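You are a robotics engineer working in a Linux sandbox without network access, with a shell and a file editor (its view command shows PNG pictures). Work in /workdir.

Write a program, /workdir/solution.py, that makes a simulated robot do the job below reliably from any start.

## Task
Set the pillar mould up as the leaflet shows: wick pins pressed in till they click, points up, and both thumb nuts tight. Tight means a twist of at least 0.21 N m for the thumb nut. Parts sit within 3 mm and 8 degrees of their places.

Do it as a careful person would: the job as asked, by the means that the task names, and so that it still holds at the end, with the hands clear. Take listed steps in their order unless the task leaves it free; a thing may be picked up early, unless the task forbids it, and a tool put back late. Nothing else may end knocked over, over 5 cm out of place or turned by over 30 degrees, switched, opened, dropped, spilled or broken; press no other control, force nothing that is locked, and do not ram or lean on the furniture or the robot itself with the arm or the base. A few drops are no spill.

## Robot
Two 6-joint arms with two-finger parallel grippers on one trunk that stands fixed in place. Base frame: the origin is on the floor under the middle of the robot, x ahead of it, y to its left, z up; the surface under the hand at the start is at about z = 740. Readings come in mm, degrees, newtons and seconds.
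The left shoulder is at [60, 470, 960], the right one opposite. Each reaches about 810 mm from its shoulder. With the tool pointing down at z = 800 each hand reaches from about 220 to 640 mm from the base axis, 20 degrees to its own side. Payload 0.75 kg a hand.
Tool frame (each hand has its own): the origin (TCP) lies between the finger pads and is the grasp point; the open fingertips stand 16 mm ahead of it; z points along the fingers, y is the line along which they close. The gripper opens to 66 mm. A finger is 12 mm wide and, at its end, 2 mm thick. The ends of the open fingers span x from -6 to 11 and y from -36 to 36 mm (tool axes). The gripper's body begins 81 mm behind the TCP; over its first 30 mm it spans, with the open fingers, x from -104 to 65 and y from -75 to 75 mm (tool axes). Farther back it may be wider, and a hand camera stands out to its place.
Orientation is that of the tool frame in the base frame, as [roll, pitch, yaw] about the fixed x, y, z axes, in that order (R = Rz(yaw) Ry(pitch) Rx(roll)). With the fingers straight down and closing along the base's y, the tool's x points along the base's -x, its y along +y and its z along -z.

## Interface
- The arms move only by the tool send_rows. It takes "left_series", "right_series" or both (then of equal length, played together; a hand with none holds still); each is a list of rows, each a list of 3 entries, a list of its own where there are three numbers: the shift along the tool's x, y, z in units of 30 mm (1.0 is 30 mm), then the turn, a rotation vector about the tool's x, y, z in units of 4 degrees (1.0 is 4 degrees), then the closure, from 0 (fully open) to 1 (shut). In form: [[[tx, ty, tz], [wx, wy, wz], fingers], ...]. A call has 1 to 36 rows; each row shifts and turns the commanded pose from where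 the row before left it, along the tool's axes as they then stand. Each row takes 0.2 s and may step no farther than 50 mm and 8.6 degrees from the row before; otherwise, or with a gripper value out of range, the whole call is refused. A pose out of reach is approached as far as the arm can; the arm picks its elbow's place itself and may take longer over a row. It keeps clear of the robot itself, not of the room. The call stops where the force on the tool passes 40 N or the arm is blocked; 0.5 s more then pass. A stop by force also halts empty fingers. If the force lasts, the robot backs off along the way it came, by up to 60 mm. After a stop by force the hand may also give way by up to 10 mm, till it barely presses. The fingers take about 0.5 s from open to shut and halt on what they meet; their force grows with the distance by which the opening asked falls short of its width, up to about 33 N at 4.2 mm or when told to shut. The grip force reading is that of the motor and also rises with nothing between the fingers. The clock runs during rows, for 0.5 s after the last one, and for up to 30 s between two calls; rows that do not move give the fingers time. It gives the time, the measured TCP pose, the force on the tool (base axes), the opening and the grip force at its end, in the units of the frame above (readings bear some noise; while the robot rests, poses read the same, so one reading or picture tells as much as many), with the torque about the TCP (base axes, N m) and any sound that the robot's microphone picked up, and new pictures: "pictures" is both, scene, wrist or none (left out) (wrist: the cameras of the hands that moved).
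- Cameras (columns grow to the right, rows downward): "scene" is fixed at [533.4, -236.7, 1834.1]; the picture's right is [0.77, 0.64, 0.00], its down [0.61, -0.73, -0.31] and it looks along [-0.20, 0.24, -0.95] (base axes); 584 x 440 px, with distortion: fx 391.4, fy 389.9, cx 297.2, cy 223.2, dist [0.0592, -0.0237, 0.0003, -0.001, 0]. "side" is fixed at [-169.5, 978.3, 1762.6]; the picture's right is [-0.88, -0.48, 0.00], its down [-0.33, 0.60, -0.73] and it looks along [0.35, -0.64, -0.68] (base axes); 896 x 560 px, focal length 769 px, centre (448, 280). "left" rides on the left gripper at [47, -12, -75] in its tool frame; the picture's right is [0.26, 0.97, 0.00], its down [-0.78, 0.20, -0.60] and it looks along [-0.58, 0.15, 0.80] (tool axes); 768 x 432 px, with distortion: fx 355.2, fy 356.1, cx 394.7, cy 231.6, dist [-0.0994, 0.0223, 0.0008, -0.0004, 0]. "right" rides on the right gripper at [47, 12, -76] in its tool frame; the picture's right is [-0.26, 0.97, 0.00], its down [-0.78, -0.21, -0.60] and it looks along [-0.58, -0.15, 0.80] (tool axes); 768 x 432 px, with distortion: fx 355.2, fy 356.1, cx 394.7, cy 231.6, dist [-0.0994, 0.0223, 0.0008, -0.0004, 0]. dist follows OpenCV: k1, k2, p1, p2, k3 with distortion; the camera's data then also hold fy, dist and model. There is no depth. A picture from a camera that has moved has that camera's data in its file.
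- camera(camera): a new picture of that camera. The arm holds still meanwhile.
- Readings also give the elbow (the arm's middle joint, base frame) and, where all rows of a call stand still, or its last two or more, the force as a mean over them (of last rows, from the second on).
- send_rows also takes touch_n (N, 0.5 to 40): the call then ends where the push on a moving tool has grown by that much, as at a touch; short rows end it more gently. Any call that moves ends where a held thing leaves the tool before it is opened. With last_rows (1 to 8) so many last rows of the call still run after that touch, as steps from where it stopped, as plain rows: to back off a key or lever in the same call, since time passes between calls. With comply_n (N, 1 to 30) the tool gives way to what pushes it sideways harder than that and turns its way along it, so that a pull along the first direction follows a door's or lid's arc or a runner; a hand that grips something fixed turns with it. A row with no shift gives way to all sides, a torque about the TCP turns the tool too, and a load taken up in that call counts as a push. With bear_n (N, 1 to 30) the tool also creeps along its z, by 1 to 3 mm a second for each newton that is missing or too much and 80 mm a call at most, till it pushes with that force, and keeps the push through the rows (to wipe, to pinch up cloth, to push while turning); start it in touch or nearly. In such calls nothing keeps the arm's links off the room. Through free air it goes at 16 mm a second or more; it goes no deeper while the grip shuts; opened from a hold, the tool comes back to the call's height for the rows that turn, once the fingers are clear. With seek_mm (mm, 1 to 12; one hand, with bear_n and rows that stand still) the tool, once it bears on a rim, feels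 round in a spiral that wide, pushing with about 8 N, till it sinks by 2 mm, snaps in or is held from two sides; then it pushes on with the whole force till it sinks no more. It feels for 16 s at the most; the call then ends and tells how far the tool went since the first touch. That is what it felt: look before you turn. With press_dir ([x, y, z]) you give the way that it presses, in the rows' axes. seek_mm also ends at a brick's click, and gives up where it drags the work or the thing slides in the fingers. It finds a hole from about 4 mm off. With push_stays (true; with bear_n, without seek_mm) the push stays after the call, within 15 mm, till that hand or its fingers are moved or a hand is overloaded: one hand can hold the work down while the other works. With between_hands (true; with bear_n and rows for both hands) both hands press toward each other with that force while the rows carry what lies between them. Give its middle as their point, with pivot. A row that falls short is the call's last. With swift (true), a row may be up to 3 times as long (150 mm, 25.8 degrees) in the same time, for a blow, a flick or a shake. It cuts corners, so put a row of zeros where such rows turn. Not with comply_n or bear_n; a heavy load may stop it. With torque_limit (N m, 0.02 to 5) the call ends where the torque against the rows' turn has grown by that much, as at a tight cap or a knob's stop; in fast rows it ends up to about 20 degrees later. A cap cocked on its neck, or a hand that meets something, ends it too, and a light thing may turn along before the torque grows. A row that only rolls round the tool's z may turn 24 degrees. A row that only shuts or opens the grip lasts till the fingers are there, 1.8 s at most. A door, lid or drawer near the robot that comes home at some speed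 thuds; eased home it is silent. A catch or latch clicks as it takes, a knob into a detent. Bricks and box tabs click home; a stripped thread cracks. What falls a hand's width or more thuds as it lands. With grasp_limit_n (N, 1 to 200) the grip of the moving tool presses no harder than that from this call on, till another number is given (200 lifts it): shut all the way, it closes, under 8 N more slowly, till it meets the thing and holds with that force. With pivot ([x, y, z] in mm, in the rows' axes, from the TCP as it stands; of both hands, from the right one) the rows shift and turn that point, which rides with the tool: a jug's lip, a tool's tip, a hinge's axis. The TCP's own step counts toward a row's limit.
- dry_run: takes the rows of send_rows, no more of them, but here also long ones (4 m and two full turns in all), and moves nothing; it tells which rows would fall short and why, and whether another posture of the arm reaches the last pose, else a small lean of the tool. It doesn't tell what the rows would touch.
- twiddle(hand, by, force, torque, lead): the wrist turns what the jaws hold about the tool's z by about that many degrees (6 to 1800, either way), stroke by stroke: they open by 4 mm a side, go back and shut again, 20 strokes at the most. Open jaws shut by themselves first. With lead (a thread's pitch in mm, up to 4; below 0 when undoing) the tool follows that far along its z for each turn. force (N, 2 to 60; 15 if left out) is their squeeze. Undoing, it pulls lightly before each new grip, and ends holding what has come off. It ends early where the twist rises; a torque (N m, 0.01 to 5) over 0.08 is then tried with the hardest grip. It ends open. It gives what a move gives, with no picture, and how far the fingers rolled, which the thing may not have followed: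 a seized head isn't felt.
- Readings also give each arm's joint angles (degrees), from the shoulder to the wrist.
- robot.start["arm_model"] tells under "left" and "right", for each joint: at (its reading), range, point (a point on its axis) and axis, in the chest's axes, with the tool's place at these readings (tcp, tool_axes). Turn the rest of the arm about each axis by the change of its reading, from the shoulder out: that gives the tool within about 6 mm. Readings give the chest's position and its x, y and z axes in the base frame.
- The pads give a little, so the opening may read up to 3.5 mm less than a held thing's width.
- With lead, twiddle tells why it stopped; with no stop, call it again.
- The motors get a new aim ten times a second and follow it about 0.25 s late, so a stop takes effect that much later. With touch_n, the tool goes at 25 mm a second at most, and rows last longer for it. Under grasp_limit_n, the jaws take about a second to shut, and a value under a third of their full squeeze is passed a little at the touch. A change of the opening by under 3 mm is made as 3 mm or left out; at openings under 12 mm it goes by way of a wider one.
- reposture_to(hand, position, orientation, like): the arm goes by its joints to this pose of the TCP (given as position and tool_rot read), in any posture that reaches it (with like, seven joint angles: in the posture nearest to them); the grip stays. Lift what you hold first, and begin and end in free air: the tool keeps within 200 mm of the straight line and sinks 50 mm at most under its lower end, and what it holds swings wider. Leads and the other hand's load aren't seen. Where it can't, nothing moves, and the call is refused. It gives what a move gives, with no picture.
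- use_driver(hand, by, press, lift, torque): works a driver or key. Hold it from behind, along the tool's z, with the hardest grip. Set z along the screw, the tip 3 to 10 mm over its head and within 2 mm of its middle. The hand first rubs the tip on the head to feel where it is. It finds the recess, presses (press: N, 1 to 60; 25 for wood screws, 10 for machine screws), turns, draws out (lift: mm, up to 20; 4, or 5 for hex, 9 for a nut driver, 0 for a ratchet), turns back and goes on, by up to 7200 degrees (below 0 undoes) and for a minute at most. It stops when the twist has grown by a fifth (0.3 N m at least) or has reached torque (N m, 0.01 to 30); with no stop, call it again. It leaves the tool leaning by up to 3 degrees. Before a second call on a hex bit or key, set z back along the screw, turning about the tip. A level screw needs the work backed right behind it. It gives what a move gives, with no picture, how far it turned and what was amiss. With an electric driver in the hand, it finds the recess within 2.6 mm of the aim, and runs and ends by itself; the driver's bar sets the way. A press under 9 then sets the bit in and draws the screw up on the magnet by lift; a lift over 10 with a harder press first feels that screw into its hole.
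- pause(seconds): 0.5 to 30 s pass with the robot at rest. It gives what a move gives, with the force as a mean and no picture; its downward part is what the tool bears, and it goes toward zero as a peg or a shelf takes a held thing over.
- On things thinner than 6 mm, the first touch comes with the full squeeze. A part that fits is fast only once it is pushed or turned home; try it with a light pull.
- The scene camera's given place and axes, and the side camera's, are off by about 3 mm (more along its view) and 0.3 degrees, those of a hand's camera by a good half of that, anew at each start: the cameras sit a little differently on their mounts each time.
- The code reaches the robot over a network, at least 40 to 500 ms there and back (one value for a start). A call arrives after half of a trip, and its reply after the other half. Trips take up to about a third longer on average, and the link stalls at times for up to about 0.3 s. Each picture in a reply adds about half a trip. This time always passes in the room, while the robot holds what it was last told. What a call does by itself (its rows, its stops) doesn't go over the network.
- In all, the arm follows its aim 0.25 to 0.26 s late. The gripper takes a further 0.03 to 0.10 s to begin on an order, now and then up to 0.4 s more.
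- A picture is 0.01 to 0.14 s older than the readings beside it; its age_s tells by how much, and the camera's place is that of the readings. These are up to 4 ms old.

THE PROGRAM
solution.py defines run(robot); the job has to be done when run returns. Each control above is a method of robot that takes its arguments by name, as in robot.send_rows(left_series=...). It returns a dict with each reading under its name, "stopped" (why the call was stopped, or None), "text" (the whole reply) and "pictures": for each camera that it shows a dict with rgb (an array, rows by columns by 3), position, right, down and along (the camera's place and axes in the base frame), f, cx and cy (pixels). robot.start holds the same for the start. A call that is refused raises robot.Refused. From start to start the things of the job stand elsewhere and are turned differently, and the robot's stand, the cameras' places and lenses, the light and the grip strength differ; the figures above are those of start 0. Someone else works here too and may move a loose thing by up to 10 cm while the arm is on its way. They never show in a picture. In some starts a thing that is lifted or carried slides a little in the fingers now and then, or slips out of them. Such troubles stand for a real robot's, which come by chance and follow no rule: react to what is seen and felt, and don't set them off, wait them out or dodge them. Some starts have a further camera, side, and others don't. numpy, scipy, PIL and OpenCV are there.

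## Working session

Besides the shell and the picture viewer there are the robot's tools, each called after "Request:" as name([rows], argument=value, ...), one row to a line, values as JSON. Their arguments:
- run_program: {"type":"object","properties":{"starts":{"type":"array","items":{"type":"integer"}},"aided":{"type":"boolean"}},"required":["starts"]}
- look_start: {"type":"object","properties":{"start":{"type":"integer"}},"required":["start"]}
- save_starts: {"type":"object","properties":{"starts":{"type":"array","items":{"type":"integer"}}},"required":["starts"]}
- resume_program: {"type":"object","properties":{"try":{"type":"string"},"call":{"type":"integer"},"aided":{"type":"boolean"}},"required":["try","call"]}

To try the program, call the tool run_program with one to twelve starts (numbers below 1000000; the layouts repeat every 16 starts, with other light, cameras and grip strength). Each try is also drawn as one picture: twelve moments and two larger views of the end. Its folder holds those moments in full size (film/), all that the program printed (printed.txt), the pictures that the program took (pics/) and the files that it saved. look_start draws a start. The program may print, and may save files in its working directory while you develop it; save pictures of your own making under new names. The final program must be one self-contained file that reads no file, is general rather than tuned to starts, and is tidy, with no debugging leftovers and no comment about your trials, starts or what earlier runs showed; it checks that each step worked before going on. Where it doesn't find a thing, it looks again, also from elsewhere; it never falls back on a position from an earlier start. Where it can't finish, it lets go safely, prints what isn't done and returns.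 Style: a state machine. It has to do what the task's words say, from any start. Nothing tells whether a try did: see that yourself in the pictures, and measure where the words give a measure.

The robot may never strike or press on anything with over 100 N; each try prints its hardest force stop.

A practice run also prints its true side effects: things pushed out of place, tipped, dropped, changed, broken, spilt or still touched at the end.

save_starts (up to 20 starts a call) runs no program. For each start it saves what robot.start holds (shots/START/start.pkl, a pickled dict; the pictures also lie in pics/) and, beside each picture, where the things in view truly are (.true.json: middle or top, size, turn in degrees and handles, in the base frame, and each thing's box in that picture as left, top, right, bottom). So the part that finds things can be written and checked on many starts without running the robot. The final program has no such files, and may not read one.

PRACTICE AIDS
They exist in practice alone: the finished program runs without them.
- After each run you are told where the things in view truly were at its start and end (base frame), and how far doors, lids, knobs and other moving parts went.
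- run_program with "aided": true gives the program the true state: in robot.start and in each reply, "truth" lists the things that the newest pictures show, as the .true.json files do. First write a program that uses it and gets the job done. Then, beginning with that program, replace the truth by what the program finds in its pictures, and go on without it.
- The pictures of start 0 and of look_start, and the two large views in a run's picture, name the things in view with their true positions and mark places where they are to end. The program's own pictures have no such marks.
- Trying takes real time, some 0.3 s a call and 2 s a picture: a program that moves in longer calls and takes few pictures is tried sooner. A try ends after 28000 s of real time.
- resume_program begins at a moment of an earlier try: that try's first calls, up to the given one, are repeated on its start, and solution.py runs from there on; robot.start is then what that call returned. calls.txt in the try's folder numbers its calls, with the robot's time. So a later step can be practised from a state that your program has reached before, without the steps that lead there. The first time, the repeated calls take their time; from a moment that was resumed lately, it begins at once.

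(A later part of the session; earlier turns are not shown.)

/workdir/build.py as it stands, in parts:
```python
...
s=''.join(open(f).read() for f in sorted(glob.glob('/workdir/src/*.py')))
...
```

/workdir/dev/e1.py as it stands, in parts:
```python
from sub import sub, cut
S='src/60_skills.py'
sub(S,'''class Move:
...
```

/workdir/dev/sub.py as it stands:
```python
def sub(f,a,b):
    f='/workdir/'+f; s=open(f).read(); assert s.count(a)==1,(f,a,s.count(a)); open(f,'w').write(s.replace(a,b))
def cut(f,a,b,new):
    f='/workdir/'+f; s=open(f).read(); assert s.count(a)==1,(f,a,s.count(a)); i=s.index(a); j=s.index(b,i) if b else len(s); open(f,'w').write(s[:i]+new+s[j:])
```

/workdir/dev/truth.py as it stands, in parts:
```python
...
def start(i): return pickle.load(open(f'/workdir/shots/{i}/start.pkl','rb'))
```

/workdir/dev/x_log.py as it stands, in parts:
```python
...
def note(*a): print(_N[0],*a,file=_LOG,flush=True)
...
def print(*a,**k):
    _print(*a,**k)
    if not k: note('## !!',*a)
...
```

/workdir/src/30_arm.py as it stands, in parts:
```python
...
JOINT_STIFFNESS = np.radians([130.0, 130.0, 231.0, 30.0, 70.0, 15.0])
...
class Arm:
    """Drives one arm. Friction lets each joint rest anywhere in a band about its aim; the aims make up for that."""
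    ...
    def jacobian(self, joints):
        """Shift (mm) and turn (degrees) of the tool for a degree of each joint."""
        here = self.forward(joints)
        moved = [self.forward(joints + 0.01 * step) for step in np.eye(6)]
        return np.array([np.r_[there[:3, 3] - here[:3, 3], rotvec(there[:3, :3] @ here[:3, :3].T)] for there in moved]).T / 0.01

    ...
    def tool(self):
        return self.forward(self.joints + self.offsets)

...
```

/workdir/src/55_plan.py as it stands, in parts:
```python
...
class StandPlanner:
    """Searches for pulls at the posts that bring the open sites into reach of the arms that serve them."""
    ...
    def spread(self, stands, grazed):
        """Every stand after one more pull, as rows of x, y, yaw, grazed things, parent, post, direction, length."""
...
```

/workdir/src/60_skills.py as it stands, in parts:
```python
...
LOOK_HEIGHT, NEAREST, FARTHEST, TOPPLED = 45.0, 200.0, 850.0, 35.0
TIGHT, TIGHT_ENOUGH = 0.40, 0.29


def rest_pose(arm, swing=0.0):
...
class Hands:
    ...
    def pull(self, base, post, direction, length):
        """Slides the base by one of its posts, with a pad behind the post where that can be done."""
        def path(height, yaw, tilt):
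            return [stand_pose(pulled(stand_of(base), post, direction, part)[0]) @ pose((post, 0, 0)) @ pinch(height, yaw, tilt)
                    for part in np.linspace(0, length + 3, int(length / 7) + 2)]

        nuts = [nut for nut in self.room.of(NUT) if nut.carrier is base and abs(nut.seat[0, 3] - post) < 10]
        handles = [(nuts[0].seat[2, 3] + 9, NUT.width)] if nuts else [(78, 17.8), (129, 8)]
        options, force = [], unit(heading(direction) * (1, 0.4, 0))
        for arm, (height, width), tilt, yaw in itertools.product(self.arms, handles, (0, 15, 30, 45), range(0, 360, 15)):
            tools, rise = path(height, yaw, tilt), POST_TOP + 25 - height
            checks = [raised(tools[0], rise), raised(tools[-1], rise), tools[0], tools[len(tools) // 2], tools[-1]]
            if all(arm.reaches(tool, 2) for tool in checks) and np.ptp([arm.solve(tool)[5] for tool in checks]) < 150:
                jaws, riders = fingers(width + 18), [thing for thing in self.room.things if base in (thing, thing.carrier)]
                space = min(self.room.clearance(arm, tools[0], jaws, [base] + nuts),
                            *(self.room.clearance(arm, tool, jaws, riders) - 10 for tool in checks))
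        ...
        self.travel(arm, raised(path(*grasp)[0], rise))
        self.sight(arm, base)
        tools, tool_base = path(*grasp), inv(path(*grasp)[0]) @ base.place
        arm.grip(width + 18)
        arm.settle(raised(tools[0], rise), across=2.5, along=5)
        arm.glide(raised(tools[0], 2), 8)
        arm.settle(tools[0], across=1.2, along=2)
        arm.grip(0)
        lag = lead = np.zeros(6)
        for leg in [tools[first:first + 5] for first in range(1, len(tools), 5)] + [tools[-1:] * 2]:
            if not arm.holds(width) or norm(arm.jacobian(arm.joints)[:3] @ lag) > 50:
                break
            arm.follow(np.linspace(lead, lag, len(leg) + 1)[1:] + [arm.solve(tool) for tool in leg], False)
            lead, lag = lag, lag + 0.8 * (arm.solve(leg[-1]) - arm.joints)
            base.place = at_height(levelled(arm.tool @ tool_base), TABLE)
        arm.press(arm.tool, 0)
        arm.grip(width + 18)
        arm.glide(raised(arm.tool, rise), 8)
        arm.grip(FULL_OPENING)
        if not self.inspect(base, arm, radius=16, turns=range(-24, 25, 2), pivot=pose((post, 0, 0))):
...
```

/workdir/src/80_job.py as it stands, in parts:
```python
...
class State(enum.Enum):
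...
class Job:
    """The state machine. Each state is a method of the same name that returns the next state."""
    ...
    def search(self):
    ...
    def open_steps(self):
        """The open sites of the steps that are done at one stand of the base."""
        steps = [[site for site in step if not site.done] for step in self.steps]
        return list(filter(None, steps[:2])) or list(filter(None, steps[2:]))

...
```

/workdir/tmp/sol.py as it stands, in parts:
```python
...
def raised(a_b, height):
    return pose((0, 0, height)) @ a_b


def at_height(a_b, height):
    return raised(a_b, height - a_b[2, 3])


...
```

View /workdir/tmp/a.png

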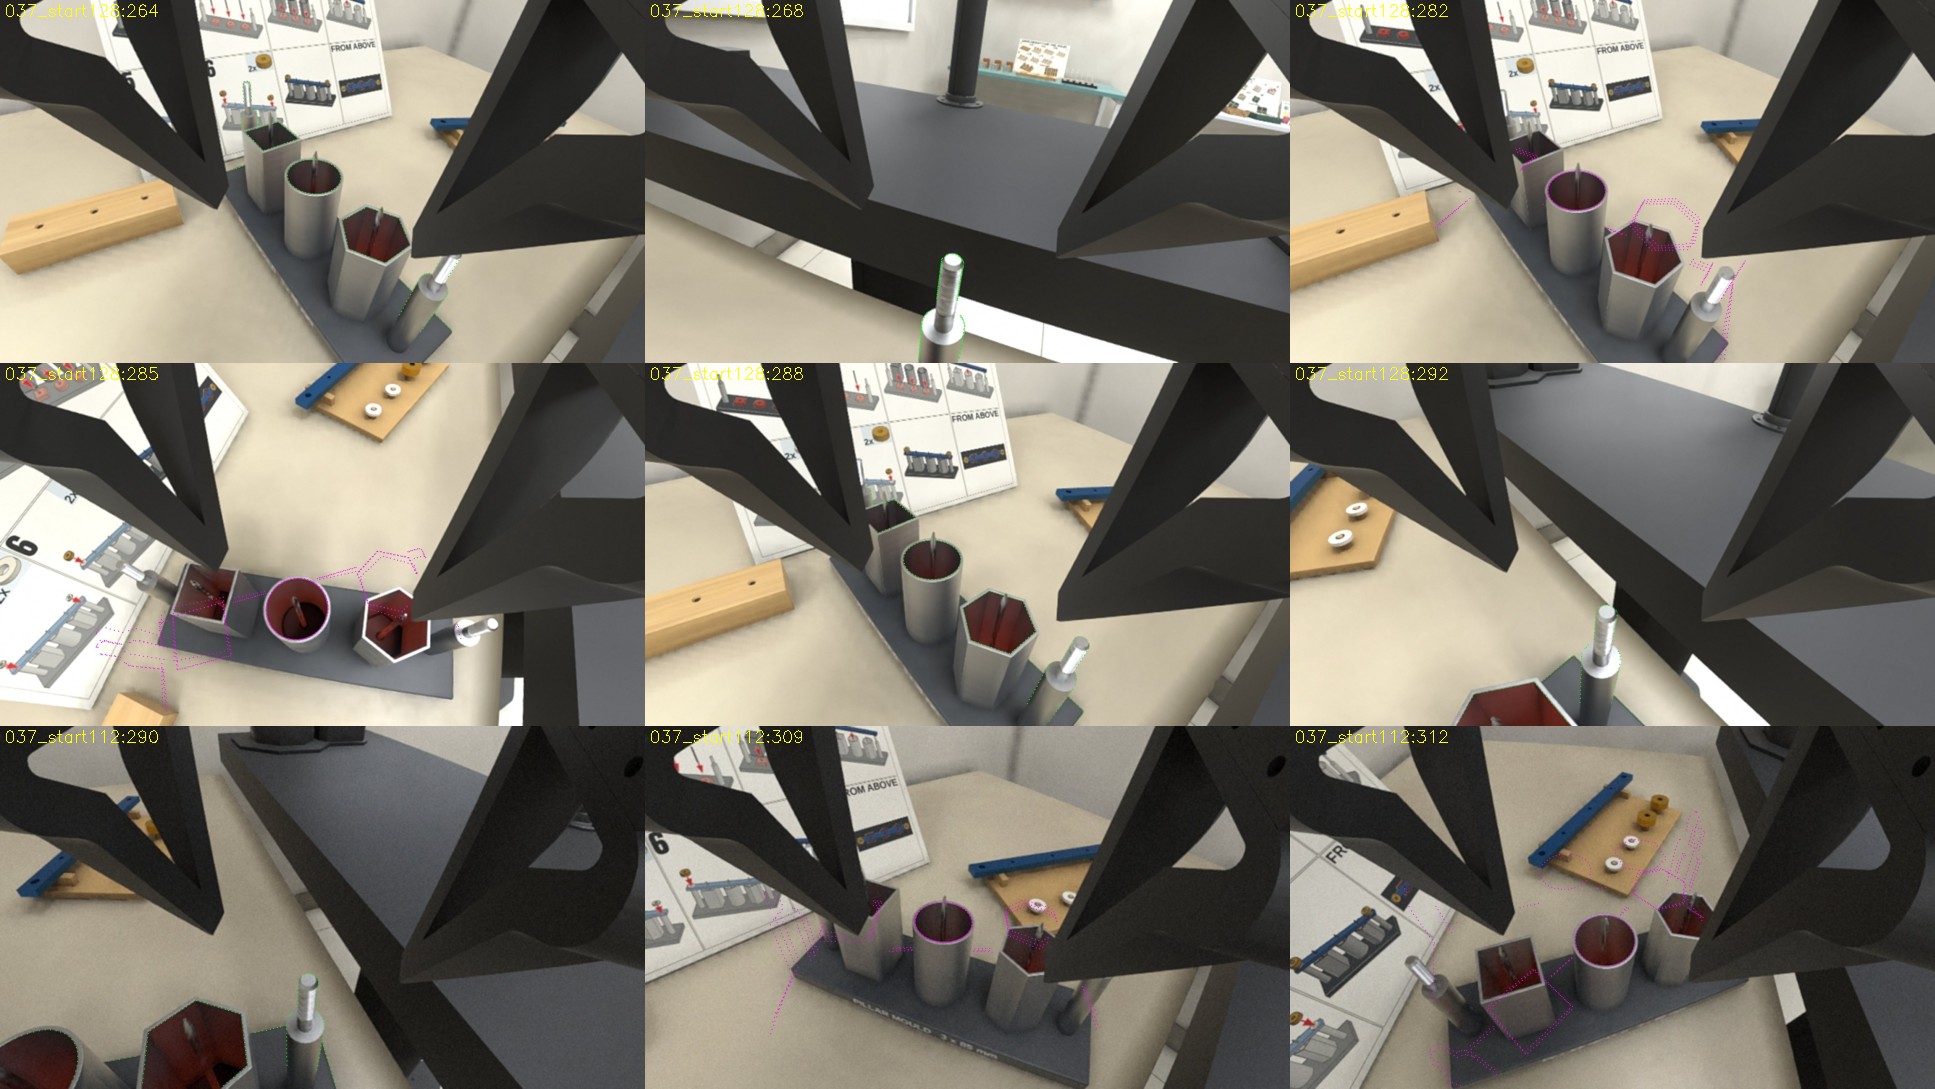

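```bash
cd /workdir; cat > dev/pulls.py <<'E'
import re,glob,sys,numpy as np
rows=[]
for f in sorted(glob.glob('/workdir/runs/0[2-9]*/log.txt')):
    if f.split('/')[-2][:3]<sys.argv[1]: continue
    cur=None
    for l in open(f):
        m=re.search(r'choose PULL \[(.*?)\]',l)
        if m: cur=dict(run=f.split('/')[-2],n=l.split()[0],plan=[float(x) for x in m.group(1).split()],pts=[]); rows.append(cur); continue
        if cur is None: continue
        m=re.search(r'(grip<pull|pull<<genexpr)\S* +([lr]) .*?\[(.*?)\] F \[(.*?)\].* w +([\d.]+) +(\d+)',l)
        if m and (m.group(1)!='grip<pull' or (int(m.group(6))>12 and not cur['pts'])):
            cur['pts'].append([*map(float,m.group(3).split()),float(m.group(5)),int(m.group(6))]); cur['arm']=m.group(2)
        if '!! pull' in l: cur['bad']=l.split('pull:')[1].strip()[:20]
        if '## pull' in l: cur=None
out=[]
for r in rows:
    p=np.array(r['pts'])
    if len(p)<2: continue
    out.append((p[0,3]<10,abs(r['plan'][1]),'%s:%s %s dir %4d len %3d z0 %3d rise %.1f dw %.1f grip %d %s'%(r['run'][:3]+'_'+r['run'][9:],r['n'],r['arm'],r['plan'][1],r['plan'][2],p[0,2],p[:,2].max()-p[0,2],p[:,3].max()-p[0,3],p[0,4],r.get('bad',''))))
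import collections
print(collections.Counter((a,b) for a,b,c in sorted(out)))
for a,b,c in sorted(out):
    if b>=75 and a or float(c.split('dw ')[1].split()[0])>0.9: print(int(a),c)
E
python3 dev/pulls.py 028
```

```text
Counter({(np.False_, 15.0): 52, (np.False_, 0.0): 48, (np.False_, 30.0): 39, (np.False_, 105.0): 29, (np.False_, 90.0): 22, (np.False_, 75.0): 18, (np.False_, 60.0): 15, (np.False_, 45.0): 12, (np.False_, 120.0): 10})
0 034_65:333 l dir  -30 len 195 z0 881 rise 14.1 dw 1.0 grip 0 
```

```bash
cd /workdir; sed -i "s/r'(grip<pull|pull<<genexpr)/r' (grip<pull|pull<<genexpr)/" dev/pulls.py; python3 dev/pulls.py 028
```

```text
Counter({(np.True_, 0.0): 29, (np.True_, 15.0): 28, (np.False_, 15.0): 24, (np.False_, 105.0): 21, (np.False_, 30.0): 20, (np.False_, 0.0): 19, (np.True_, 30.0): 19, (np.False_, 90.0): 17, (np.False_, 75.0): 13, (np.False_, 45.0): 8, (np.True_, 60.0): 8, (np.True_, 105.0): 8, (np.False_, 60.0): 7, (np.False_, 120.0): 6, (np.True_, 75.0): 5, (np.True_, 90.0): 5, (np.True_, 45.0): 4, (np.True_, 120.0): 4})
1 034_72:296 l dir  -75 len 225 z0 878 rise 1.1 dw 0.3 grip 23 
1 035_104:317 l dir  -75 len 195 z0 877 rise 0.6 dw 0.0 grip 33 
1 035_99:317 r dir   75 len 120 z0 876 rise 0.7 dw 0.0 grip 33 
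1 037_112:320 l dir   75 len 180 z0 877 rise 0.6 dw 0.0 grip 22 
1 037_120:299 l dir  -75 len 210 z0 877 rise 1.2 dw 0.0 grip 26 
1 029_17:77 l dir   90 len 165 z0 883 rise 0.9 dw 0.1 grip 33 
1 031_49:88 l dir   90 len 180 z0 879 rise 0.0 dw 0.2 grip 32 
1 034_65:94 l dir   90 len 180 z0 884 rise 0.5 dw 0.0 grip 33 
1 037_128:264 l dir   90 len 240 z0 880 rise 5.1 dw 7.4 grip 30 the base is not wher
1 037_128:288 l dir   90 len 225 z0 879 rise 4.8 dw 2.9 grip 31 the left arm was sto
1 029_28:127 l dir -105 len 165 z0 872 rise 0.0 dw 0.0 grip 33 
1 029_28:143 l dir -105 len 225 z0 874 rise 0.0 dw 0.0 grip 32 
1 029_28:161 l dir -105 len 240 z0 877 rise 0.0 dw 0.0 grip 33 
1 029_28:176 l dir -105 len 195 z0 875 rise 0.0 dw 0.0 grip 32 
1 030_32:254 r dir  105 len 240 z0 872 rise 0.2 dw 0.0 grip 26 
1 030_43:294 l dir  105 len 120 z0 882 rise 0.6 dw 0.1 grip 25 
1 037_112:287 l dir  105 len 240 z0 881 rise 1.1 dw 1.2 grip 22 the base is not wher
1 037_128:343 l dir  105 len 135 z0 876 rise 1.0 dw 0.0 grip 31 
1 029_28:111 l dir -120 len 195 z0 874 rise 0.0 dw 0.0 grip 33 
1 029_28:95 l dir -120 len 225 z0 876 rise 0.0 dw 0.0 grip 33 
1 030_32:279 l dir  120 len  60 z0 881 rise 0.1 dw 0.3 grip 25 
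1 034_67:311 l dir  120 len  90 z0 877 rise 0.3 dw 0.0 grip 33 
```

```bash
cd /workdir; cat dev/x_log.py | head -120; cat build.py; ls dev
```

```text
import pickle,sys,time
np.set_printoptions(suppress=True,linewidth=200,precision=2)
_LOG=open('log.txt','w'); _N=[0]; _STATE={'truth':None}
def note(*a): print(_N[0],*a,file=_LOG,flush=True)
def _chain():
    f=sys._getframe(2); n=[]
    while f and f.f_code.co_name!='run': n.append(f.f_code.co_name); f=f.f_back
    return '<'.join([x for x in n if x not in('send','send_rows','_send_rows','follow','wrapped')][:3])
class Spy:
    def __init__(s,robot): s.r=robot; s.start=robot.start; s.Refused=robot.Refused; s.n=0
    def __getattr__(s,name):
        def call(**kw):
            r=getattr(s.r,name)(**kw); _N[0]+=1
            if r.get('truth'): _STATE['truth']=r['truth']
            if name=='camera' and kw['camera']=='scene': pickle.dump(r['pictures']['scene'],open('scene.pkl' if _N[0]<9 else 'scene_%04d.pkl'%_N[0],'wb'))
            if name=='camera': note('camera',kw['camera'],_chain()); return r
            side=kw.get('hand') or ('left' if 'left_series' in kw else 'right')
            extra=[l for l in r['text'].split('\n') if l and not l.startswith(('t:','left_','right_','chest','picture','truth','stops so')) and 'joints allow' not in l]
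            note(_chain(),side[0],'t%.0f'%r['t'],np.array(r[side+'_position']),'F',np.array(r[side+'_wrist_force']).round(),'T',r[side+'_wrist_torque'][2],'w',r[side+'_gripper_width'],int(r[side+'_finger_force']),' | '.join(extra)[:300])
            return r
        return call
_fit=fit_outline
def _draw(view,f,shapes,covers):
    if not hasattr(view,'im'): view.im=cv2.resize(view.rgb[:,:,::-1].astype(np.uint8),None,fx=2,fy=2,interpolation=cv2.INTER_CUBIC); view.n=_N[0]
    for p in (Outline(view,f.pose,shapes,covers,4).pixels+0.5)*2-0.5: cv2.circle(view.im,(int(round(p[0])),int(round(p[1]))),1,(0,255,0) if f.share>0.6 else (255,0,255),-1)
    cv2.imwrite('fit_%04d.jpg'%view.n,view.im[::-1,::-1],[cv2.IMWRITE_JPEG_QUALITY,85])
def fit_outline(view,start,shapes,covers,prior,*a,**k):
    f=_fit(view,start,shapes,covers,prior,*a,**k); who=sys._getframe(1).f_code.co_name; who=sys._getframe(2).f_code.co_name if who=='match' else who; f.shapes,f.covers=shapes,covers
    if who not in('sight','calibrate','refine','sight_pin') or view.size[0]!=768: return f
    th=sys._getframe(1).f_locals.get('thing')
    note('   fit',th.model.name if th else who,'%.2f'%f.share,f.count,'d',twist_of(inv(prior)@f.pose).round(1)); _draw(view,f,shapes,covers)
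    return f
_ch=Hands.check_hold
def _check_hold(s,arm,view,*a,**k):
    h=arm.hold; pickle.dump(dict(rgb=cv2.imencode('.png',view.rgb.astype(np.uint8))[1],focal=view.focal,middle=view.middle,dist=view.dist,mount=arm.mount,hold=h,opening=arm.opening,name=arm.load.model.name,tool=arm.tool),open('hold_%04d.pkl'%_N[0],'wb'))
    f=_ch(s,arm,view,*a,**k); _draw(view,Fit(inv(arm.mount)@arm.hold,f.hits),PIN_ENDS if arm.load.model is PIN else f.shapes,f.covers); g=(0,0,arm.load.model.grip-8)
    note('   hold',arm.load.model.name,'%.2f'%f.share,f.count,'slid',(apply(arm.hold,g)-apply(h,g)).round(1),rotvec(arm.hold[:3,:3]@h[:3,:3].T).round(1)); return f
Hands.check_hold=_check_hold
def tru(name,near=None):
    T=[t for t in _STATE['truth'] or [] if name in t['name']]
    if near is not None: T=sorted(T,key=lambda t:norm(np.array(t['centre'][:2])-near[:2]))[:1]
    return [(t['centre'],t['yaw'],t['tilt']) for t in T]
def _traced(cls,name,show):
    f=getattr(cls,name)
    def wrapped(s,*a,**k):
        r=f(s,*a,**k); note('##',name,*show(s,r,*a)); return r
    setattr(cls,name,wrapped)
def _tilt(g): return round(float(np.degrees(np.arccos(-g[2,2]))))
_traced(Job,'choose',lambda s,r:(r.name,s.next_pull and np.array(s.next_pull)) if r.name=='PULL' else (r.name,s.move.arm.side,s.move.thing.model.name,'tilt',_tilt(s.move.take),s.site.seat[0,3] if s.site else (s.spot[:3,3].round(),round(lean_of(s.spot)),round(s.move.take[2,3]))) if r.name=='PICK' else (r.name,))
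def _miss(arm,door):
    f=sys._getframe(1)
    while 'seen' not in f.f_locals: f=f.f_back
    return rot_z(-yaw_of(arm.tool))@((arm.tool@arm.hold)[:3,3]-f.f_locals['seen'][:3,3])
_traced(Hands,'probe',lambda s,r,arm,door:(arm.load.model.name,'tilt',_tilt(arm.tool),_miss(arm,door)))
_traced(Hands,'sink',lambda s,r,arm,door:(r,_miss(arm,door)))
_traced(Hands,'click',lambda s,r,arm,door:(r,_miss(arm,door)))
_traced(Hands,'fit',lambda s,r,*a:(r,))
_traced(Hands,'set_down',lambda s,r,*a:())
_traced(Hands,'pull',lambda s,r,base,*a:(r,base.position,'%.1f'%yaw_of(base.place),tru('base')))
_traced(Job,'search',lambda s,r:(s.room.bounds.round().tolist(),[(t.model.name[:5],*np.r_[t.position[:2],yaw_of(t.place)].round().astype(int).tolist()) for t in s.room.things if not t.carrier]))
_traced(Hands,'calibrate',lambda s,r,arm,base:(arm.side,r,arm.offsets))
_traced(Hands,'tighten',lambda s,r,arm,nut:(arm.side,))
_traced(Hands,'wring',lambda s,r,arm,room:('%.2f'%r,))
_FOL=[]; _fol=Arm.follow
def follow(s,path,learn=True):
    a=(s.joints.copy(),s.aim.copy(),s.sag.copy(),s.play.copy()); _fol(s,path,learn); _FOL.append((_N[0],s.side,sys._getframe(1).f_code.co_name,learn,*a,np.array(path[-4:]),s.aim.copy(),s.joints.copy()))
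Arm.follow=follow
_print=print
def print(*a,**k):
    _print(*a,**k)
    if not k: note('## !!',*a)
def run(robot):
    try: Job(Spy(robot)).run()
    finally: pickle.dump(_FOL,open('follow.pkl','wb'))
def pack(v): return dict(rgb=cv2.imencode('.png',v.rgb.astype(np.uint8))[1],focal=v.focal,middle=v.middle,dist=v.dist,place=v.place,robot_parts=v.robot_parts)
def snap(R,arm,th,views,**k): return dict(views=[pack(v) for v in views],name=th.model.name,index=R.inventory.index(th),side=arm.side,mount=arm.mount,offsets=arm.offsets,opening=arm.opening,bounds=R.bounds,state=[(o.seat,o.carrier and R.inventory.index(o.carrier),o.fallen) for o in R.inventory],truth=_STATE['truth'],**k)
_hf=Hunt.find
def _find(s,near):
    pickle.dump(snap(s.room,s.arm,s.thing,s.views,near=near),open('hunt_%04d.pkl'%_N[0],'wb')); p=_hf(s,near)
    note('## hunt',s.part.name,*(('none',) if p is None else (apply(p,s.part.centre).round(),'lean',round(lean_of(p)),tru(s.part.name.split()[0],apply(p,s.part.centre))))); return p
Hunt.find=_find
_cp=Room.check_point
def _check_point(s,view,pin):
    pickle.dump(snap(s,sys._getframe(1).f_locals['arm'],pin,[view]),open('point_%04d.pkl'%_N[0],'wb')); r=_cp(s,view,pin); note('## point',r,'%.2f'%pin.point_evidence); return r
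Room.check_point=_check_point
import glob,sys
s=''.join(open(f).read() for f in sorted(glob.glob('/workdir/src/*.py')))
for f in sys.argv[1:]: s+='\n\n'+open('/workdir/dev/'+f+'.py').read()
open('/workdir/solution.py','w').write(s); compile(s,'solution.py','exec'); print(len(s.splitlines()),'lines')
ba0.py
cal.py
cam.py
d.py
d4.py
dv.py
dv2.py
e1.py
err.py
err2.py
explore_lib.py
f.py
fing.py
fing2.py
fing3.py
fnd.py
g.sh
geo2.py
geo_base.py
geo_base2.py
geo_parts.py
h1.py
ja.py
kin.py
leaf.py
lib.py
m.sh
mm.py
mock.py
mont.py
ortho.py
pin1.py
pin2.py
plan_test.py
pt.py
pt2.py
pt3.py
pt4.py
pt5.py
pt6.py
pt7.py
pulls.py
rm.py
s.sh
smoke.py
sub.py
surv.py
t.py
t68.py
top.py
truth.py
x_aided.py
x_body.py
x_couple.py
x_drag.py
x_drop.py
x_layouts.py
x_log.py
x_park.py
x_parts.py
x_pins.py
x_reach.py
x_servo.py
x_setup.py
x_slip.py
x_truth.py
x_views.py
x_w1.py
x_w2.py
x_w3.py
x_w4.py
z.py
```

```bash
cd /workdir/dev; cat > /tmp/e.py <<'E'
from sub import *
f='src/60_skills.py'
sub(f,'''TIGHT, TIGHT_ENOUGH = 0.40, 0.29
''','''TIGHT, TIGHT_ENOUGH = 0.40, 0.29
POST_HANDLES = [(78, 17.8), (129, 8)]
''')
sub(f,"if nuts else [(78, 17.8), (129, 8)]","if nuts else POST_HANDLES")
sub(f,'''        lag = lead = np.zeros(6)
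        for leg in [tools[first:first + 5] for first in range(1, len(tools), 5)] + [tools[-1:] * 2]:
''','''        lag = lead = np.zeros(6)
        tools = [at_height(tool, arm.tool[2, 3] + 2.5) for tool in tools]
        for leg in [tools[:1]] * 2 + [tools[first:first + 5] for first in range(1, len(tools), 5)] + [[raised(tools[-1], -2.5)] * 2]:
''')
sub(f,'''        """Slides the base by one of its posts, with a pad behind the post where that can be done."""
''','''        """Slides the base by one of its posts, with a pad behind the post where that can be done.

        That end is eased up off the table, as the base would else tip over its long edge.
        """
''')
E
python3 /tmp/e.py 2>&1 || (cp /tmp/e.py e1.py; python3 e1.py)
cat > x_pull.py <<'E'
POST_HANDLES[:]=[(129,8)]
def _choose(s):
    s.count=getattr(s,'count',0)+1
    if s.count>9: return State.FINISH
    P=StandPlanner(s.room,s.hands.arms,s.open_steps()); rows=P.spread(P.start,np.zeros(1,int)); rows=rows[rows[:,3]==0]
    rng=np.random.default_rng(s.count)
    sc=np.minimum(rows[:,7],180)+100*(np.abs(rows[:,6])>=(75 if s.count%4 else 0))+rng.uniform(0,60,len(rows))
    r=rows[sc.argmax()]; s.next_pull=tuple(r[5:]); note('## choose PULL',np.array(s.next_pull),'from',P.start[0],'to',r[:3]); return State.PULL
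Job.choose=_choose
_fol2=Arm.follow
def follow(s,path,learn=True):
    _fol2(s,path,learn)
    if sys._getframe(1).f_code.co_name=='pull':
        lag=sys._getframe(1).f_locals['lag']; J=s.jacobian(s.joints)
        note('   lag',(J[:3]@lag).round(1),'force',np.linalg.lstsq((np.degrees(J[:3])/1000).T[:3],(lag*JOINT_STIFFNESS)[:3],rcond=None)[0].round(1))
Arm.follow=follow
E
cd ..; python3 build.py x_log x_pull
```

```text
Traceback (most recent call last):
  File "/tmp/e.py", line 1, in <module>
    from sub import *
ModuleNotFoundError: No module named 'sub'
2162 lines
```

Request:
run_program(starts=[128,112,65,72,121], aided=true)

```text
start 128: the program ran to its end; ended at 499 s after 275 calls; force stops 0; side effects: none; picture: runs/038_start128/film.png
truly, at the start (base frame, mm): mould base middle [379.0, 114.0, 809.0], turned 172.0 degrees; square mould tube middle [425.0, 449.0, 782.0], turned -119.0 degrees; round mould tube middle [298.0, 496.0, 782.0], turned -5.0 degrees; hexagonal mould tube middle [295.0, 298.0, 782.0], turned -42.0 degrees; bridge bar middle [421.0, -274.0, 771.0], turned -112.0 degrees; washer middle [372.0, -168.0, 764.0], turned -112.0 degrees; washer middle [352.0, -218.0, 764.0], turned -112.0 degrees; wick pin middle [509.0, 378.0, 803.0], turned -93.0 degrees; wick pin middle [507.0, 328.0, 803.0], turned -93.0 degrees; wick pin middle [504.0, 278.0, 803.0], turned -93.0 degrees; thumb nut middle [332.0, -268.0, 770.0], turned -112.0 degrees; thumb nut middle [312.0, -318.0, 770.0], turned -112.0 degrees; pin block middle [508.0, 329.0, 757.0], turned -93.0 degrees; parts board middle [379.0, -258.0, 753.0], turned -112.0 degrees; leaflet middle [657.0, 67.0, 873.0], turned -91.0 degrees
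truly, at the end (base frame, mm): mould base middle [447.0, 61.0, 809.0], turned -83.0 degrees; square mould tube middle [425.0, 449.0, 782.0], turned -119.0 degrees; round mould tube middle [298.0, 496.0, 782.0], turned -5.0 degrees; hexagonal mould tube middle [295.0, 298.0, 782.0], turned -42.0 degrees; bridge bar middle [421.0, -274.0, 771.0], turned -112.0 degrees; washer middle [372.0, -168.0, 764.0], turned -112.0 degrees; washer middle [352.0, -218.0, 764.0], turned -112.0 degrees; wick pin middle [509.0, 378.0, 803.0], turned -93.0 degrees; wick pin middle [507.0, 328.0, 803.0], turned -93.0 degrees; wick pin middle [504.0, 278.0, 803.0], turned -93.0 degrees; thumb nut middle [332.0, -268.0, 770.0], turned -112.0 degrees; thumb nut middle [312.0, -318.0, 770.0], turned -112.0 degrees; parts board middle [379.0, -258.0, 753.0], turned -112.0 degrees; pin block middle [508.0, 329.0, 757.0], turned -93.0 degrees
pull: the left arm was stopped
Not done: wick pin, wick pin, wick pin, square tube, round tube, hexagonal tube, bridge bar, washer, washer, thumb nut, thumb nut, tightening, tightening

start 112: the program ran to its end; ended at 574 s after 298 calls; force stops 0; side effects: none; picture: runs/038_start112/film.png
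truly, at the start (base frame, mm): mould base middle [379.0, 114.0, 809.0], turned 172.0 degrees; square mould tube middle [425.0, 449.0, 782.0], turned -119.0 degrees; round mould tube middle [298.0, 496.0, 782.0], turned -5.0 degrees; hexagonal mould tube middle [295.0, 298.0, 782.0], turned -42.0 degrees; bridge bar middle [421.0, -274.0, 771.0], turned -112.0 degrees; washer middle [372.0, -168.0, 764.0], turned -112.0 degrees; washer middle [352.0, -218.0, 764.0], turned -112.0 degrees; wick pin middle [509.0, 378.0, 803.0], turned -93.0 degrees; wick pin middle [507.0, 328.0, 803.0], turned -93.0 degrees; wick pin middle [504.0, 278.0, 803.0], turned -93.0 degrees; thumb nut middle [332.0, -268.0, 770.0], turned -112.0 degrees; thumb nut middle [312.0, -318.0, 770.0], turned -112.0 degrees; parts board middle [379.0, -258.0, 753.0], turned -112.0 degrees; pin block middle [508.0, 329.0, 757.0], turned -93.0 degrees; leaflet middle [657.0, 67.0, 873.0], turned -91.0 degrees
truly, at the end (base frame, mm): mould base middle [408.0, 111.0, 809.0], turned -55.0 degrees; square mould tube middle [425.0, 449.0, 782.0], turned -119.0 degrees; round mould tube middle [298.0, 496.0, 782.0], turned -5.0 degrees; hexagonal mould tube middle [295.0, 298.0, 782.0], turned -42.0 degrees; bridge bar middle [421.0, -274.0, 771.0], turned -112.0 degrees; washer middle [372.0, -168.0, 764.0], turned -112.0 degrees; washer middle [352.0, -218.0, 764.0], turned -112.0 degrees; wick pin middle [509.0, 378.0, 803.0], turned -93.0 degrees; wick pin middle [507.0, 328.0, 803.0], turned -93.0 degrees; wick pin middle [504.0, 278.0, 803.0], turned -93.0 degrees; thumb nut middle [332.0, -268.0, 770.0], turned -112.0 degrees; thumb nut middle [312.0, -318.0, 770.0], turned -112.0 degrees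; parts board middle [379.0, -258.0, 753.0], turned -112.0 degrees; pin block middle [508.0, 329.0, 757.0], turned -93.0 degrees
Not done: wick pin, wick pin, wick pin, square tube, round tube, hexagonal tube, bridge bar, washer, washer, thumb nut, thumb nut, tightening, tightening

start 65: the program ran to its end; ended at 510 s after 283 calls; force stops 0; side effects: none; picture: runs/038_start65/film.png
truly, at the start (base frame, mm): mould base middle [536.0, 4.0, 809.0], turned 60.0 degrees; square mould tube middle [433.0, 254.0, 782.0], turned -42.0 degrees; round mould tube middle [527.0, 290.0, 782.0], turned 134.0 degrees; hexagonal mould tube middle [370.0, -103.0, 782.0], turned 150.0 degrees; bridge bar middle [579.0, -401.0, 771.0], turned -115.0 degrees; washer middle [536.0, -292.0, 764.0], turned -115.0 degrees; washer middle [514.0, -341.0, 764.0], turned -115.0 degrees; wick pin middle [640.0, 343.0, 803.0], turned -100.0 degrees; wick pin middle [631.0, 294.0, 803.0], turned -100.0 degrees; wick pin middle [622.0, 245.0, 803.0], turned -100.0 degrees; thumb nut middle [491.0, -390.0, 770.0], turned -115.0 degrees; thumb nut middle [468.0, -439.0, 770.0], turned -115.0 degrees; pin block middle [633.0, 295.0, 757.0], turned -100.0 degrees; parts board middle [539.0, -382.0, 753.0], turned -115.0 degrees
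truly, at the end (base frame, mm): mould base middle [620.0, -73.0, 809.0], turned 93.0 degrees; square mould tube middle [433.0, 254.0, 782.0], turned -42.0 degrees; round mould tube middle [527.0, 290.0, 782.0], turned 134.0 degrees; hexagonal mould tube middle [370.0, -103.0, 782.0], turned 150.0 degrees; bridge bar middle [579.0, -401.0, 771.0], turned -115.0 degrees; washer middle [536.0, -292.0, 764.0], turned -115.0 degrees; washer middle [514.0, -341.0, 764.0], turned -115.0 degrees; wick pin middle [640.0, 343.0, 803.0], turned -100.0 degrees; wick pin middle [631.0, 294.0, 803.0], turned -100.0 degrees; wick pin middle [622.0, 245.0, 803.0], turned -100.0 degrees; thumb nut middle [491.0, -390.0, 770.0], turned -115.0 degrees; thumb nut middle [468.0, -439.0, 770.0], turned -115.0 degrees; parts board middle [539.0, -382.0, 753.0], turned -115.0 degrees
Not done: wick pin, wick pin, wick pin, square tube, round tube, hexagonal tube, bridge bar, washer, washer, thumb nut, thumb nut, tightening, tightening

start 72: the program ran to its end; ended at 478 s after 274 calls; force stops 0; side effects: none; picture: runs/038_start72/film.png
truly, at the start (base frame, mm): mould base middle [532.0, 41.0, 809.0], turned -55.0 degrees; square mould tube middle [361.0, 484.0, 782.0], turned 159.0 degrees; round mould tube middle [408.0, 392.0, 782.0], turned -71.0 degrees; hexagonal mould tube middle [417.0, 274.0, 782.0], turned 11.0 degrees; bridge bar middle [504.0, -257.0, 771.0], turned -98.0 degrees; washer middle [431.0, -166.0, 764.0], turned -98.0 degrees; washer middle [423.0, -219.0, 764.0], turned -98.0 degrees; wick pin middle [571.0, 342.0, 803.0], turned -95.0 degrees; wick pin middle [566.0, 292.0, 803.0], turned -95.0 degrees; wick pin middle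 [561.0, 242.0, 803.0], turned -95.0 degrees; thumb nut middle [416.0, -273.0, 770.0], turned -98.0 degrees; thumb nut middle [409.0, -326.0, 770.0], turned -98.0 degrees; pin block middle [567.0, 293.0, 757.0], turned -96.0 degrees; parts board middle [459.0, -251.0, 753.0], turned -98.0 degrees
truly, at the end (base frame, mm): mould base middle [503.0, 148.0, 809.0], turned -13.0 degrees; square mould tube middle [361.0, 484.0, 782.0], turned 159.0 degrees; round mould tube middle [408.0, 392.0, 782.0], turned -71.0 degrees; hexagonal mould tube middle [417.0, 274.0, 782.0], turned 11.0 degrees; bridge bar middle [504.0, -257.0, 771.0], turned -98.0 degrees; washer middle [431.0, -166.0, 764.0], turned -98.0 degrees; washer middle [423.0, -219.0, 764.0], turned -98.0 degrees; wick pin middle [571.0, 342.0, 803.0], turned -95.0 degrees; wick pin middle [566.0, 292.0, 803.0], turned -95.0 degrees; wick pin middle [561.0, 242.0, 803.0], turned -95.0 degrees; thumb nut middle [416.0, -273.0, 770.0], turned -98.0 degrees; thumb nut middle [409.0, -326.0, 770.0], turned -98.0 degrees; parts board middle [459.0, -251.0, 753.0], turned -98.0 degrees
Not done: wick pin, wick pin, wick pin, square tube, round tube, hexagonal tube, bridge bar, washer, washer, thumb nut, thumb nut, tightening, tightening

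start 121: the program ran to its end; ended at 427 s after 251 calls; force stops 0; side effects: none; picture: runs/038_start121/film.png
truly, at the start (base frame, mm): mould base middle [300.0, 229.0, 809.0], turned -92.0 degrees; square mould tube middle [505.0, 158.0, 782.0], turned 72.0 degrees; round mould tube middle [540.0, 518.0, 782.0], turned -49.0 degrees; hexagonal mould tube middle [322.0, 13.0, 782.0], turned -37.0 degrees; bridge bar middle [415.0, -283.0, 771.0], turned -113.0 degrees; washer middle [368.0, -176.0, 764.0], turned -113.0 degrees; washer middle [347.0, -226.0, 764.0], turned -113.0 degrees; wick pin middle [397.0, 274.0, 803.0], turned -82.0 degrees; wick pin middle [404.0, 224.0, 803.0], turned -82.0 degrees; wick pin middle [411.0, 175.0, 803.0], turned -82.0 degrees; thumb nut middle [326.0, -275.0, 770.0], turned -113.0 degrees; thumb nut middle [305.0, -325.0, 770.0], turned -113.0 degrees; pin block middle [406.0, 225.0, 757.0], turned -82.0 degrees; parts board middle [374.0, -266.0, 753.0], turned -113.0 degrees; leaflet middle [733.0, 78.0, 873.0], turned -85.0 degrees
truly, at the end (base frame, mm): mould base middle [318.0, 381.0, 809.0], turned -97.0 degrees; square mould tube middle [505.0, 158.0, 782.0], turned 72.0 degrees; round mould tube middle [540.0, 518.0, 782.0], turned -49.0 degrees; hexagonal mould tube middle [322.0, 13.0, 782.0], turned -37.0 degrees; bridge bar middle [415.0, -283.0, 771.0], turned -113.0 degrees; washer middle [368.0, -176.0, 764.0], turned -113.0 degrees; washer middle [347.0, -226.0, 764.0], turned -113.0 degrees; wick pin middle [397.0, 274.0, 803.0], turned -82.0 degrees; wick pin middle [404.0, 224.0, 803.0], turned -82.0 degrees; wick pin middle [411.0, 175.0, 803.0], turned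 -82.0 degrees; thumb nut middle [326.0, -275.0, 770.0], turned -113.0 degrees; thumb nut middle [305.0, -325.0, 770.0], turned -113.0 degrees; parts board middle [374.0, -266.0, 753.0], turned -113.0 degrees; pin block middle [406.0, 225.0, 757.0], turned -82.0 degrees
Not done: wick pin, wick pin, wick pin, square tube, round tube, hexagonal tube, bridge bar, washer, washer, thumb nut, thumb nut, tightening, tightening
```

```bash
cd /workdir; cat > dev/pulls2.py <<'E'
import re,glob,sys,numpy as np
V=lambda s:np.array([float(x) for x in s.replace(',',' ').split()])
for f in sorted(glob.glob('/workdir/runs/%s*/log.txt'%sys.argv[1])):
    cur=None
    for l in open(f):
        m=re.search(r'choose PULL \[(.*?)\] from \[(.*?)\] to \[(.*?)\]',l)
        if m: cur=dict(n=l.split()[0],plan=V(m.group(1)),a=V(m.group(2)),b=V(m.group(3)),pts=[],F=[]); continue
        if cur is None: continue
        m=re.search(r' (grip<pull|pull<<genexpr)\S* +([lr]) .*?\[(.*?)\] F \[(.*?)\].* w +([\d.]+) +(\d+)',l)
        if m and (m.group(1)!='grip<pull' or (int(m.group(6))>12 and not cur['pts'])): cur['pts'].append([*V(m.group(3)),float(m.group(5))])
        m=re.search(r'force \[(.*?)\]',l)
        if m: cur['F'].append(V(m.group(1)))
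        if '## pull' in l or '!! pull' in l:
            p=np.array(cur['pts']); F=np.array(cur['F']); m=re.search(r'pull True \[(.*?)\] (\S+)',l)
            if len(p):
              e=(np.r_[V(m.group(1))[:2],float(m.group(2))]-cur['b']+(0,0,180))%(1e9,1e9,360) if m else None
              if m: e=np.r_[V(m.group(1))[:2]-cur['b'][:2],(float(m.group(2))-cur['b'][2]+180)%360-180]
              print(f.split('/')[-2][9:],cur['n'],cur['plan'].astype(int),'turn %d'%(cur['b'][2]-cur['a'][2]),'err',e.round().astype(int) if m else l.strip()[-30:],'dz',(p[1:,2]-p[0,2]).round().astype(int),'dw %.1f'%(p[:,3].max()-p[0,3]),'Fz',F[:,2].round().astype(int),'Fxy %d'%np.hypot(F[:,0],F[:,1]).max())
            if 'False' not in l: cur=None
E
python3 dev/pulls2.py 038 | sed -E 's/ +/ /g; s/\[ /[/g'
```

```text
112 55 [122 105 195] turn 43 err [4 -8 -1] dz [0 2 1 2 1 1 1 1 2] dw 0.0 Fz [0 0 0 2 1 2 2 5 4] Fxy 6
112 80 [-122 105 225] turn 49 err [-3 0 -1] dz [0 0 0 0 0 0 1 1 1 1] dw 0.0 Fz [0 1 2 1 -1 -3 -2 -1 -3 -4] Fxy 18
112 105 [122 105 195] turn 43 err [5 3 -1] dz [1 0 2 1 0 0 -1 -1 -1] dw 0.0 Fz [0 1 2 2 1 2 4 2 1] Fxy 8
112 130 [122 -105 210] turn -46 err [-8 0 0] dz [0 1 0 1 1 1 0 1 1 1] dw 0.0 Fz [0 0 1 1 2 1 1 0 4 5] Fxy 12
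112 158 [122 105 180] turn 40 err [6 -2 -1] dz [1 1 1 1 0 0 -1 6 -1] dw 0.0 Fz [0 0 1 2 2 0 0 6 6] Fxy 27
112 184 [122 -120 180] turn -39 err [-6 3 1] dz [0 0 0 1 1 2 5 6 6] dw 0.0 Fz [0 1 2 2 2 5 6 8 8] Fxy 5
112 213 [122 105 225] turn 49 err [7 -4 0] dz [0 0 2 2 0 0 0 -1 -1 0] dw 0.0 Fz [0 1 1 2 1 2 1 2 2 2] Fxy 5
112 240 [122 -120 210] turn -46 err [-5 4 1] dz [0 1 0 0 1 1 4 6 8 7] dw 0.4 Fz [0 1 2 0 2 2 4 6 5 7] Fxy 8
112 269 [122 120 195] turn 43 err [6 3 0] dz [0 0 2 2 2 0 -1 -1 0] dw 0.0 Fz [0 1 1 3 4 3 2 3 3] Fxy 11
121 51 [-122 0 165] turn 0 err [-2 2 0] dz [1 1 2 3 3 1 2 1] dw 0.0 Fz [0 4 7 5 4 3 4 8] Fxy 4
121 75 [122 0 165] turn 0 err [-1 -4 0] dz [1 2 1 1 3 2 2 2] dw 0.0 Fz [0 2 3 3 3 3 2 3] Fxy 3
121 98 [-122 0 165] turn 0 err [0 4 0] dz [1 2 1 3 2 1 2 1] dw 0.0 Fz [0 1 1 2 4 0 4 7] Fxy 5
121 120 [122 0 150] turn 0 err [0 -4 0] dz [0 1 1 2 1 2 2 2] dw 0.0 Fz [0 4 2 3 4 3 2 3] Fxy 4
121 143 [-122 0 150] turn 0 err [0 2 0] dz [1 1 2 2 2 2 2 1] dw 0.0 Fz [0 4 4 4 5 5 5 8] Fxy 5
121 166 [-122 -120 60] turn -12 err [2 -2 0] dz [2 3 3 3 1] dw 0.0 Fz [0 0 2 2 3] Fxy 6
121 186 [-122 120 75] turn 15 err [-3 -1 0] dz [1 1 4 3 3 1] dw 0.0 Fz [0 2 5 1 -2 -4] Fxy 5
121 206 [122 0 120] turn 0 err [0 -3 0] dz [1 2 1 1 1 1 1] dw 0.0 Fz [0 1 2 2 4 4 5] Fxy 3
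121 227 [-122 -15 165] turn -7 err [1 2 0] dz [1 2 1 3 2 1 2 2] dw 0.0 Fz [0 4 5 4 6 6 8 11] Fxy 8
128 55 [122 105 240] turn 51 err pull: the left arm was stopped dz [0 0 1 1 0 0 0 0 14] dw 0.0 Fz [0 0 1 2 1 2 4 4] Fxy 6
128 78 [122 -120 195] turn -43 err [4 6 1] dz [1 0 1 1 2 3 4 4 4] dw 0.0 Fz [0 1 2 1 2 2 4 3 2] Fxy 6
128 101 [-122 -90 135] turn -29 err [-2 -3 0] dz [1 1 1 1 2 2 2] dw 0.0 Fz [0 0 0 2 0 0 -3] Fxy 30
128 124 [-122 120 180] turn 39 err [-4 7 -2] dz [0 1 0 0 -1 -1 -1 -1 -1] dw 0.0 Fz [0 0 1 5 4 4 1 3 4] Fxy 15
128 150 [122 90 105] turn 23 err [1 -4 0] dz [1 2 0 1 0 1 2] dw 0.0 Fz [0 0 -1 0 2 3 3] Fxy 6
128 173 [-122 90 120] turn 26 err [-2 3 0] dz [0 0 0 1 1 1 1] dw 0.0 Fz [0 1 2 2 2 4 3] Fxy 3
128 196 [122 90 195] turn 40 err [1 1 0] dz [0 0 1 2 2 2 3 3 3] dw 0.0 Fz [0 1 1 2 3 -1 0 0 -2] Fxy 15
128 222 [122 -120 180] turn -39 err [-5 4 2] dz [0 0 0 -1 -1 -1 -1 0 0] dw 0.0 Fz [0 0 1 3 2 4 6 8 8] Fxy 4
128 246 [122 105 195] turn 43 err [3 0 -1] dz [0 0 0 0 0 0 1 1 1] dw 0.0 Fz [0 1 2 1 -1 -2 5 5 4] Fxy 15
65 56 [122 105 180] turn 40 err [0 3 0] dz [0 2 0 0 0 -1 -1 -1 -1] dw 0.0 Fz [0 0 2 5 5 6 6 6 7] Fxy 16
65 80 [122 -120 165] turn -36 err [3 -6 2] dz [1 0 1 1 3 4 3 3] dw 0.0 Fz [0 1 2 3 1 4 7 5] Fxy 22
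65 102 [122 105 180] turn 40 err [-5 0 -1] dz [0 0 0 0 0 -1 -1 -1 0] dw 0.0 Fz [0 -1 -2 -1 -1 -1 2 1 0] Fxy 12
65 129 [122 -120 210] turn -46 err [2 -11 2] dz [0 0 1 2 2 3 2 4 6 4] dw 0.0 Fz [0 0 1 0 0 -2 2 3 4 0] Fxy 19
65 153 [122 90 195] turn 40 err [-1 6 0] dz [0 2 0 -1 -1 -2 -2 -2 -1] dw 0.0 Fz [0 -1 -1 0 -1 -1 0 1 -1] Fxy 12
65 179 [122 -120 195] turn -43 err [1 -9 1] dz [0 2 1 2 3 3 3 4 4] dw 0.0 Fz [0 0 0 2 1 5 4 6 9] Fxy 30
65 203 [-122 90 180] turn 38 err [0 -4 0] dz [0 0 0 0 0 0 0 0 0] dw 0.3 Fz [0 1 2 2 4 2 3 3 8] Fxy 14
65 231 [-122 -120 195] turn -43 err [-7 3 1] dz [0 2 1 0 0 0 0 -1 -1] dw 0.0 Fz [0 0 1 6 6 4 4 4 5] Fxy 21
65 256 [-122 105 180] turn 40 err [7 -1 -1] dz [0 0 1 4 2 2 3 4 4] dw 0.0 Fz [0 1 1 0 0 1 -1 3 3] Fxy 20
72 54 [-122 105 180] turn 40 err [-8 -7 -1] dz [2 0 1 1 2 2 2 3 2] dw 0.3 Fz [0 2 2 2 2 0 0 4 3] Fxy 9
72 78 [-122 -75 195] turn -36 err [0 5 -1] dz [2 0 0 0 0 1 3 3 3] dw 0.3 Fz [0 1 1 2 3 5 7 9 6] Fxy 10
72 100 [122 90 165] turn 35 err [6 2 1] dz [0 0 0 1 1 2 2 3] dw 0.0 Fz [0 -1 -2 2 2 -1 1 1] Fxy 20
72 123 [-122 90 180] turn 38 err [-1 -4 0] dz [0 0 0 1 1 2 2 2 2] dw 0.3 Fz [0 1 2 0 2 4 0 1 0] Fxy 14
72 147 [-122 -120 180] turn -39 err [-1 6 0] dz [0 0 0 0 1 1 2 7 1] dw 0.3 Fz [0 -2 -4 -2 -1 -3 -2 -1 0] Fxy 20
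72 172 [122 -105 180] turn -40 err [-4 -5 1] dz [0 0 1 -1 -1 -2 -2 -2 -2] dw 0.0 Fz [0 2 2 2 1 2 2 2 1] Fxy 7
72 198 [122 105 180] turn 40 err [5 7 0] dz [0 0 1 2 2 3 4 8 4] dw 0.0 Fz [0 1 2 3 4 2 2 5 4] Fxy 11
72 223 [122 -120 180] turn -39 err [-7 -6 1] dz [1 0 0 -1 0 -1 -2 0 -2] dw 0.3 Fz [0 1 0 3 3 3 2 3 1] Fxy 8
72 247 [122 105 195] turn 43 err [5 5 -1] dz [0 0 1 2 2 3 4 4 4] dw 0.0 Fz [0 0 0 0 1 0 2 3 4] Fxy 10
```

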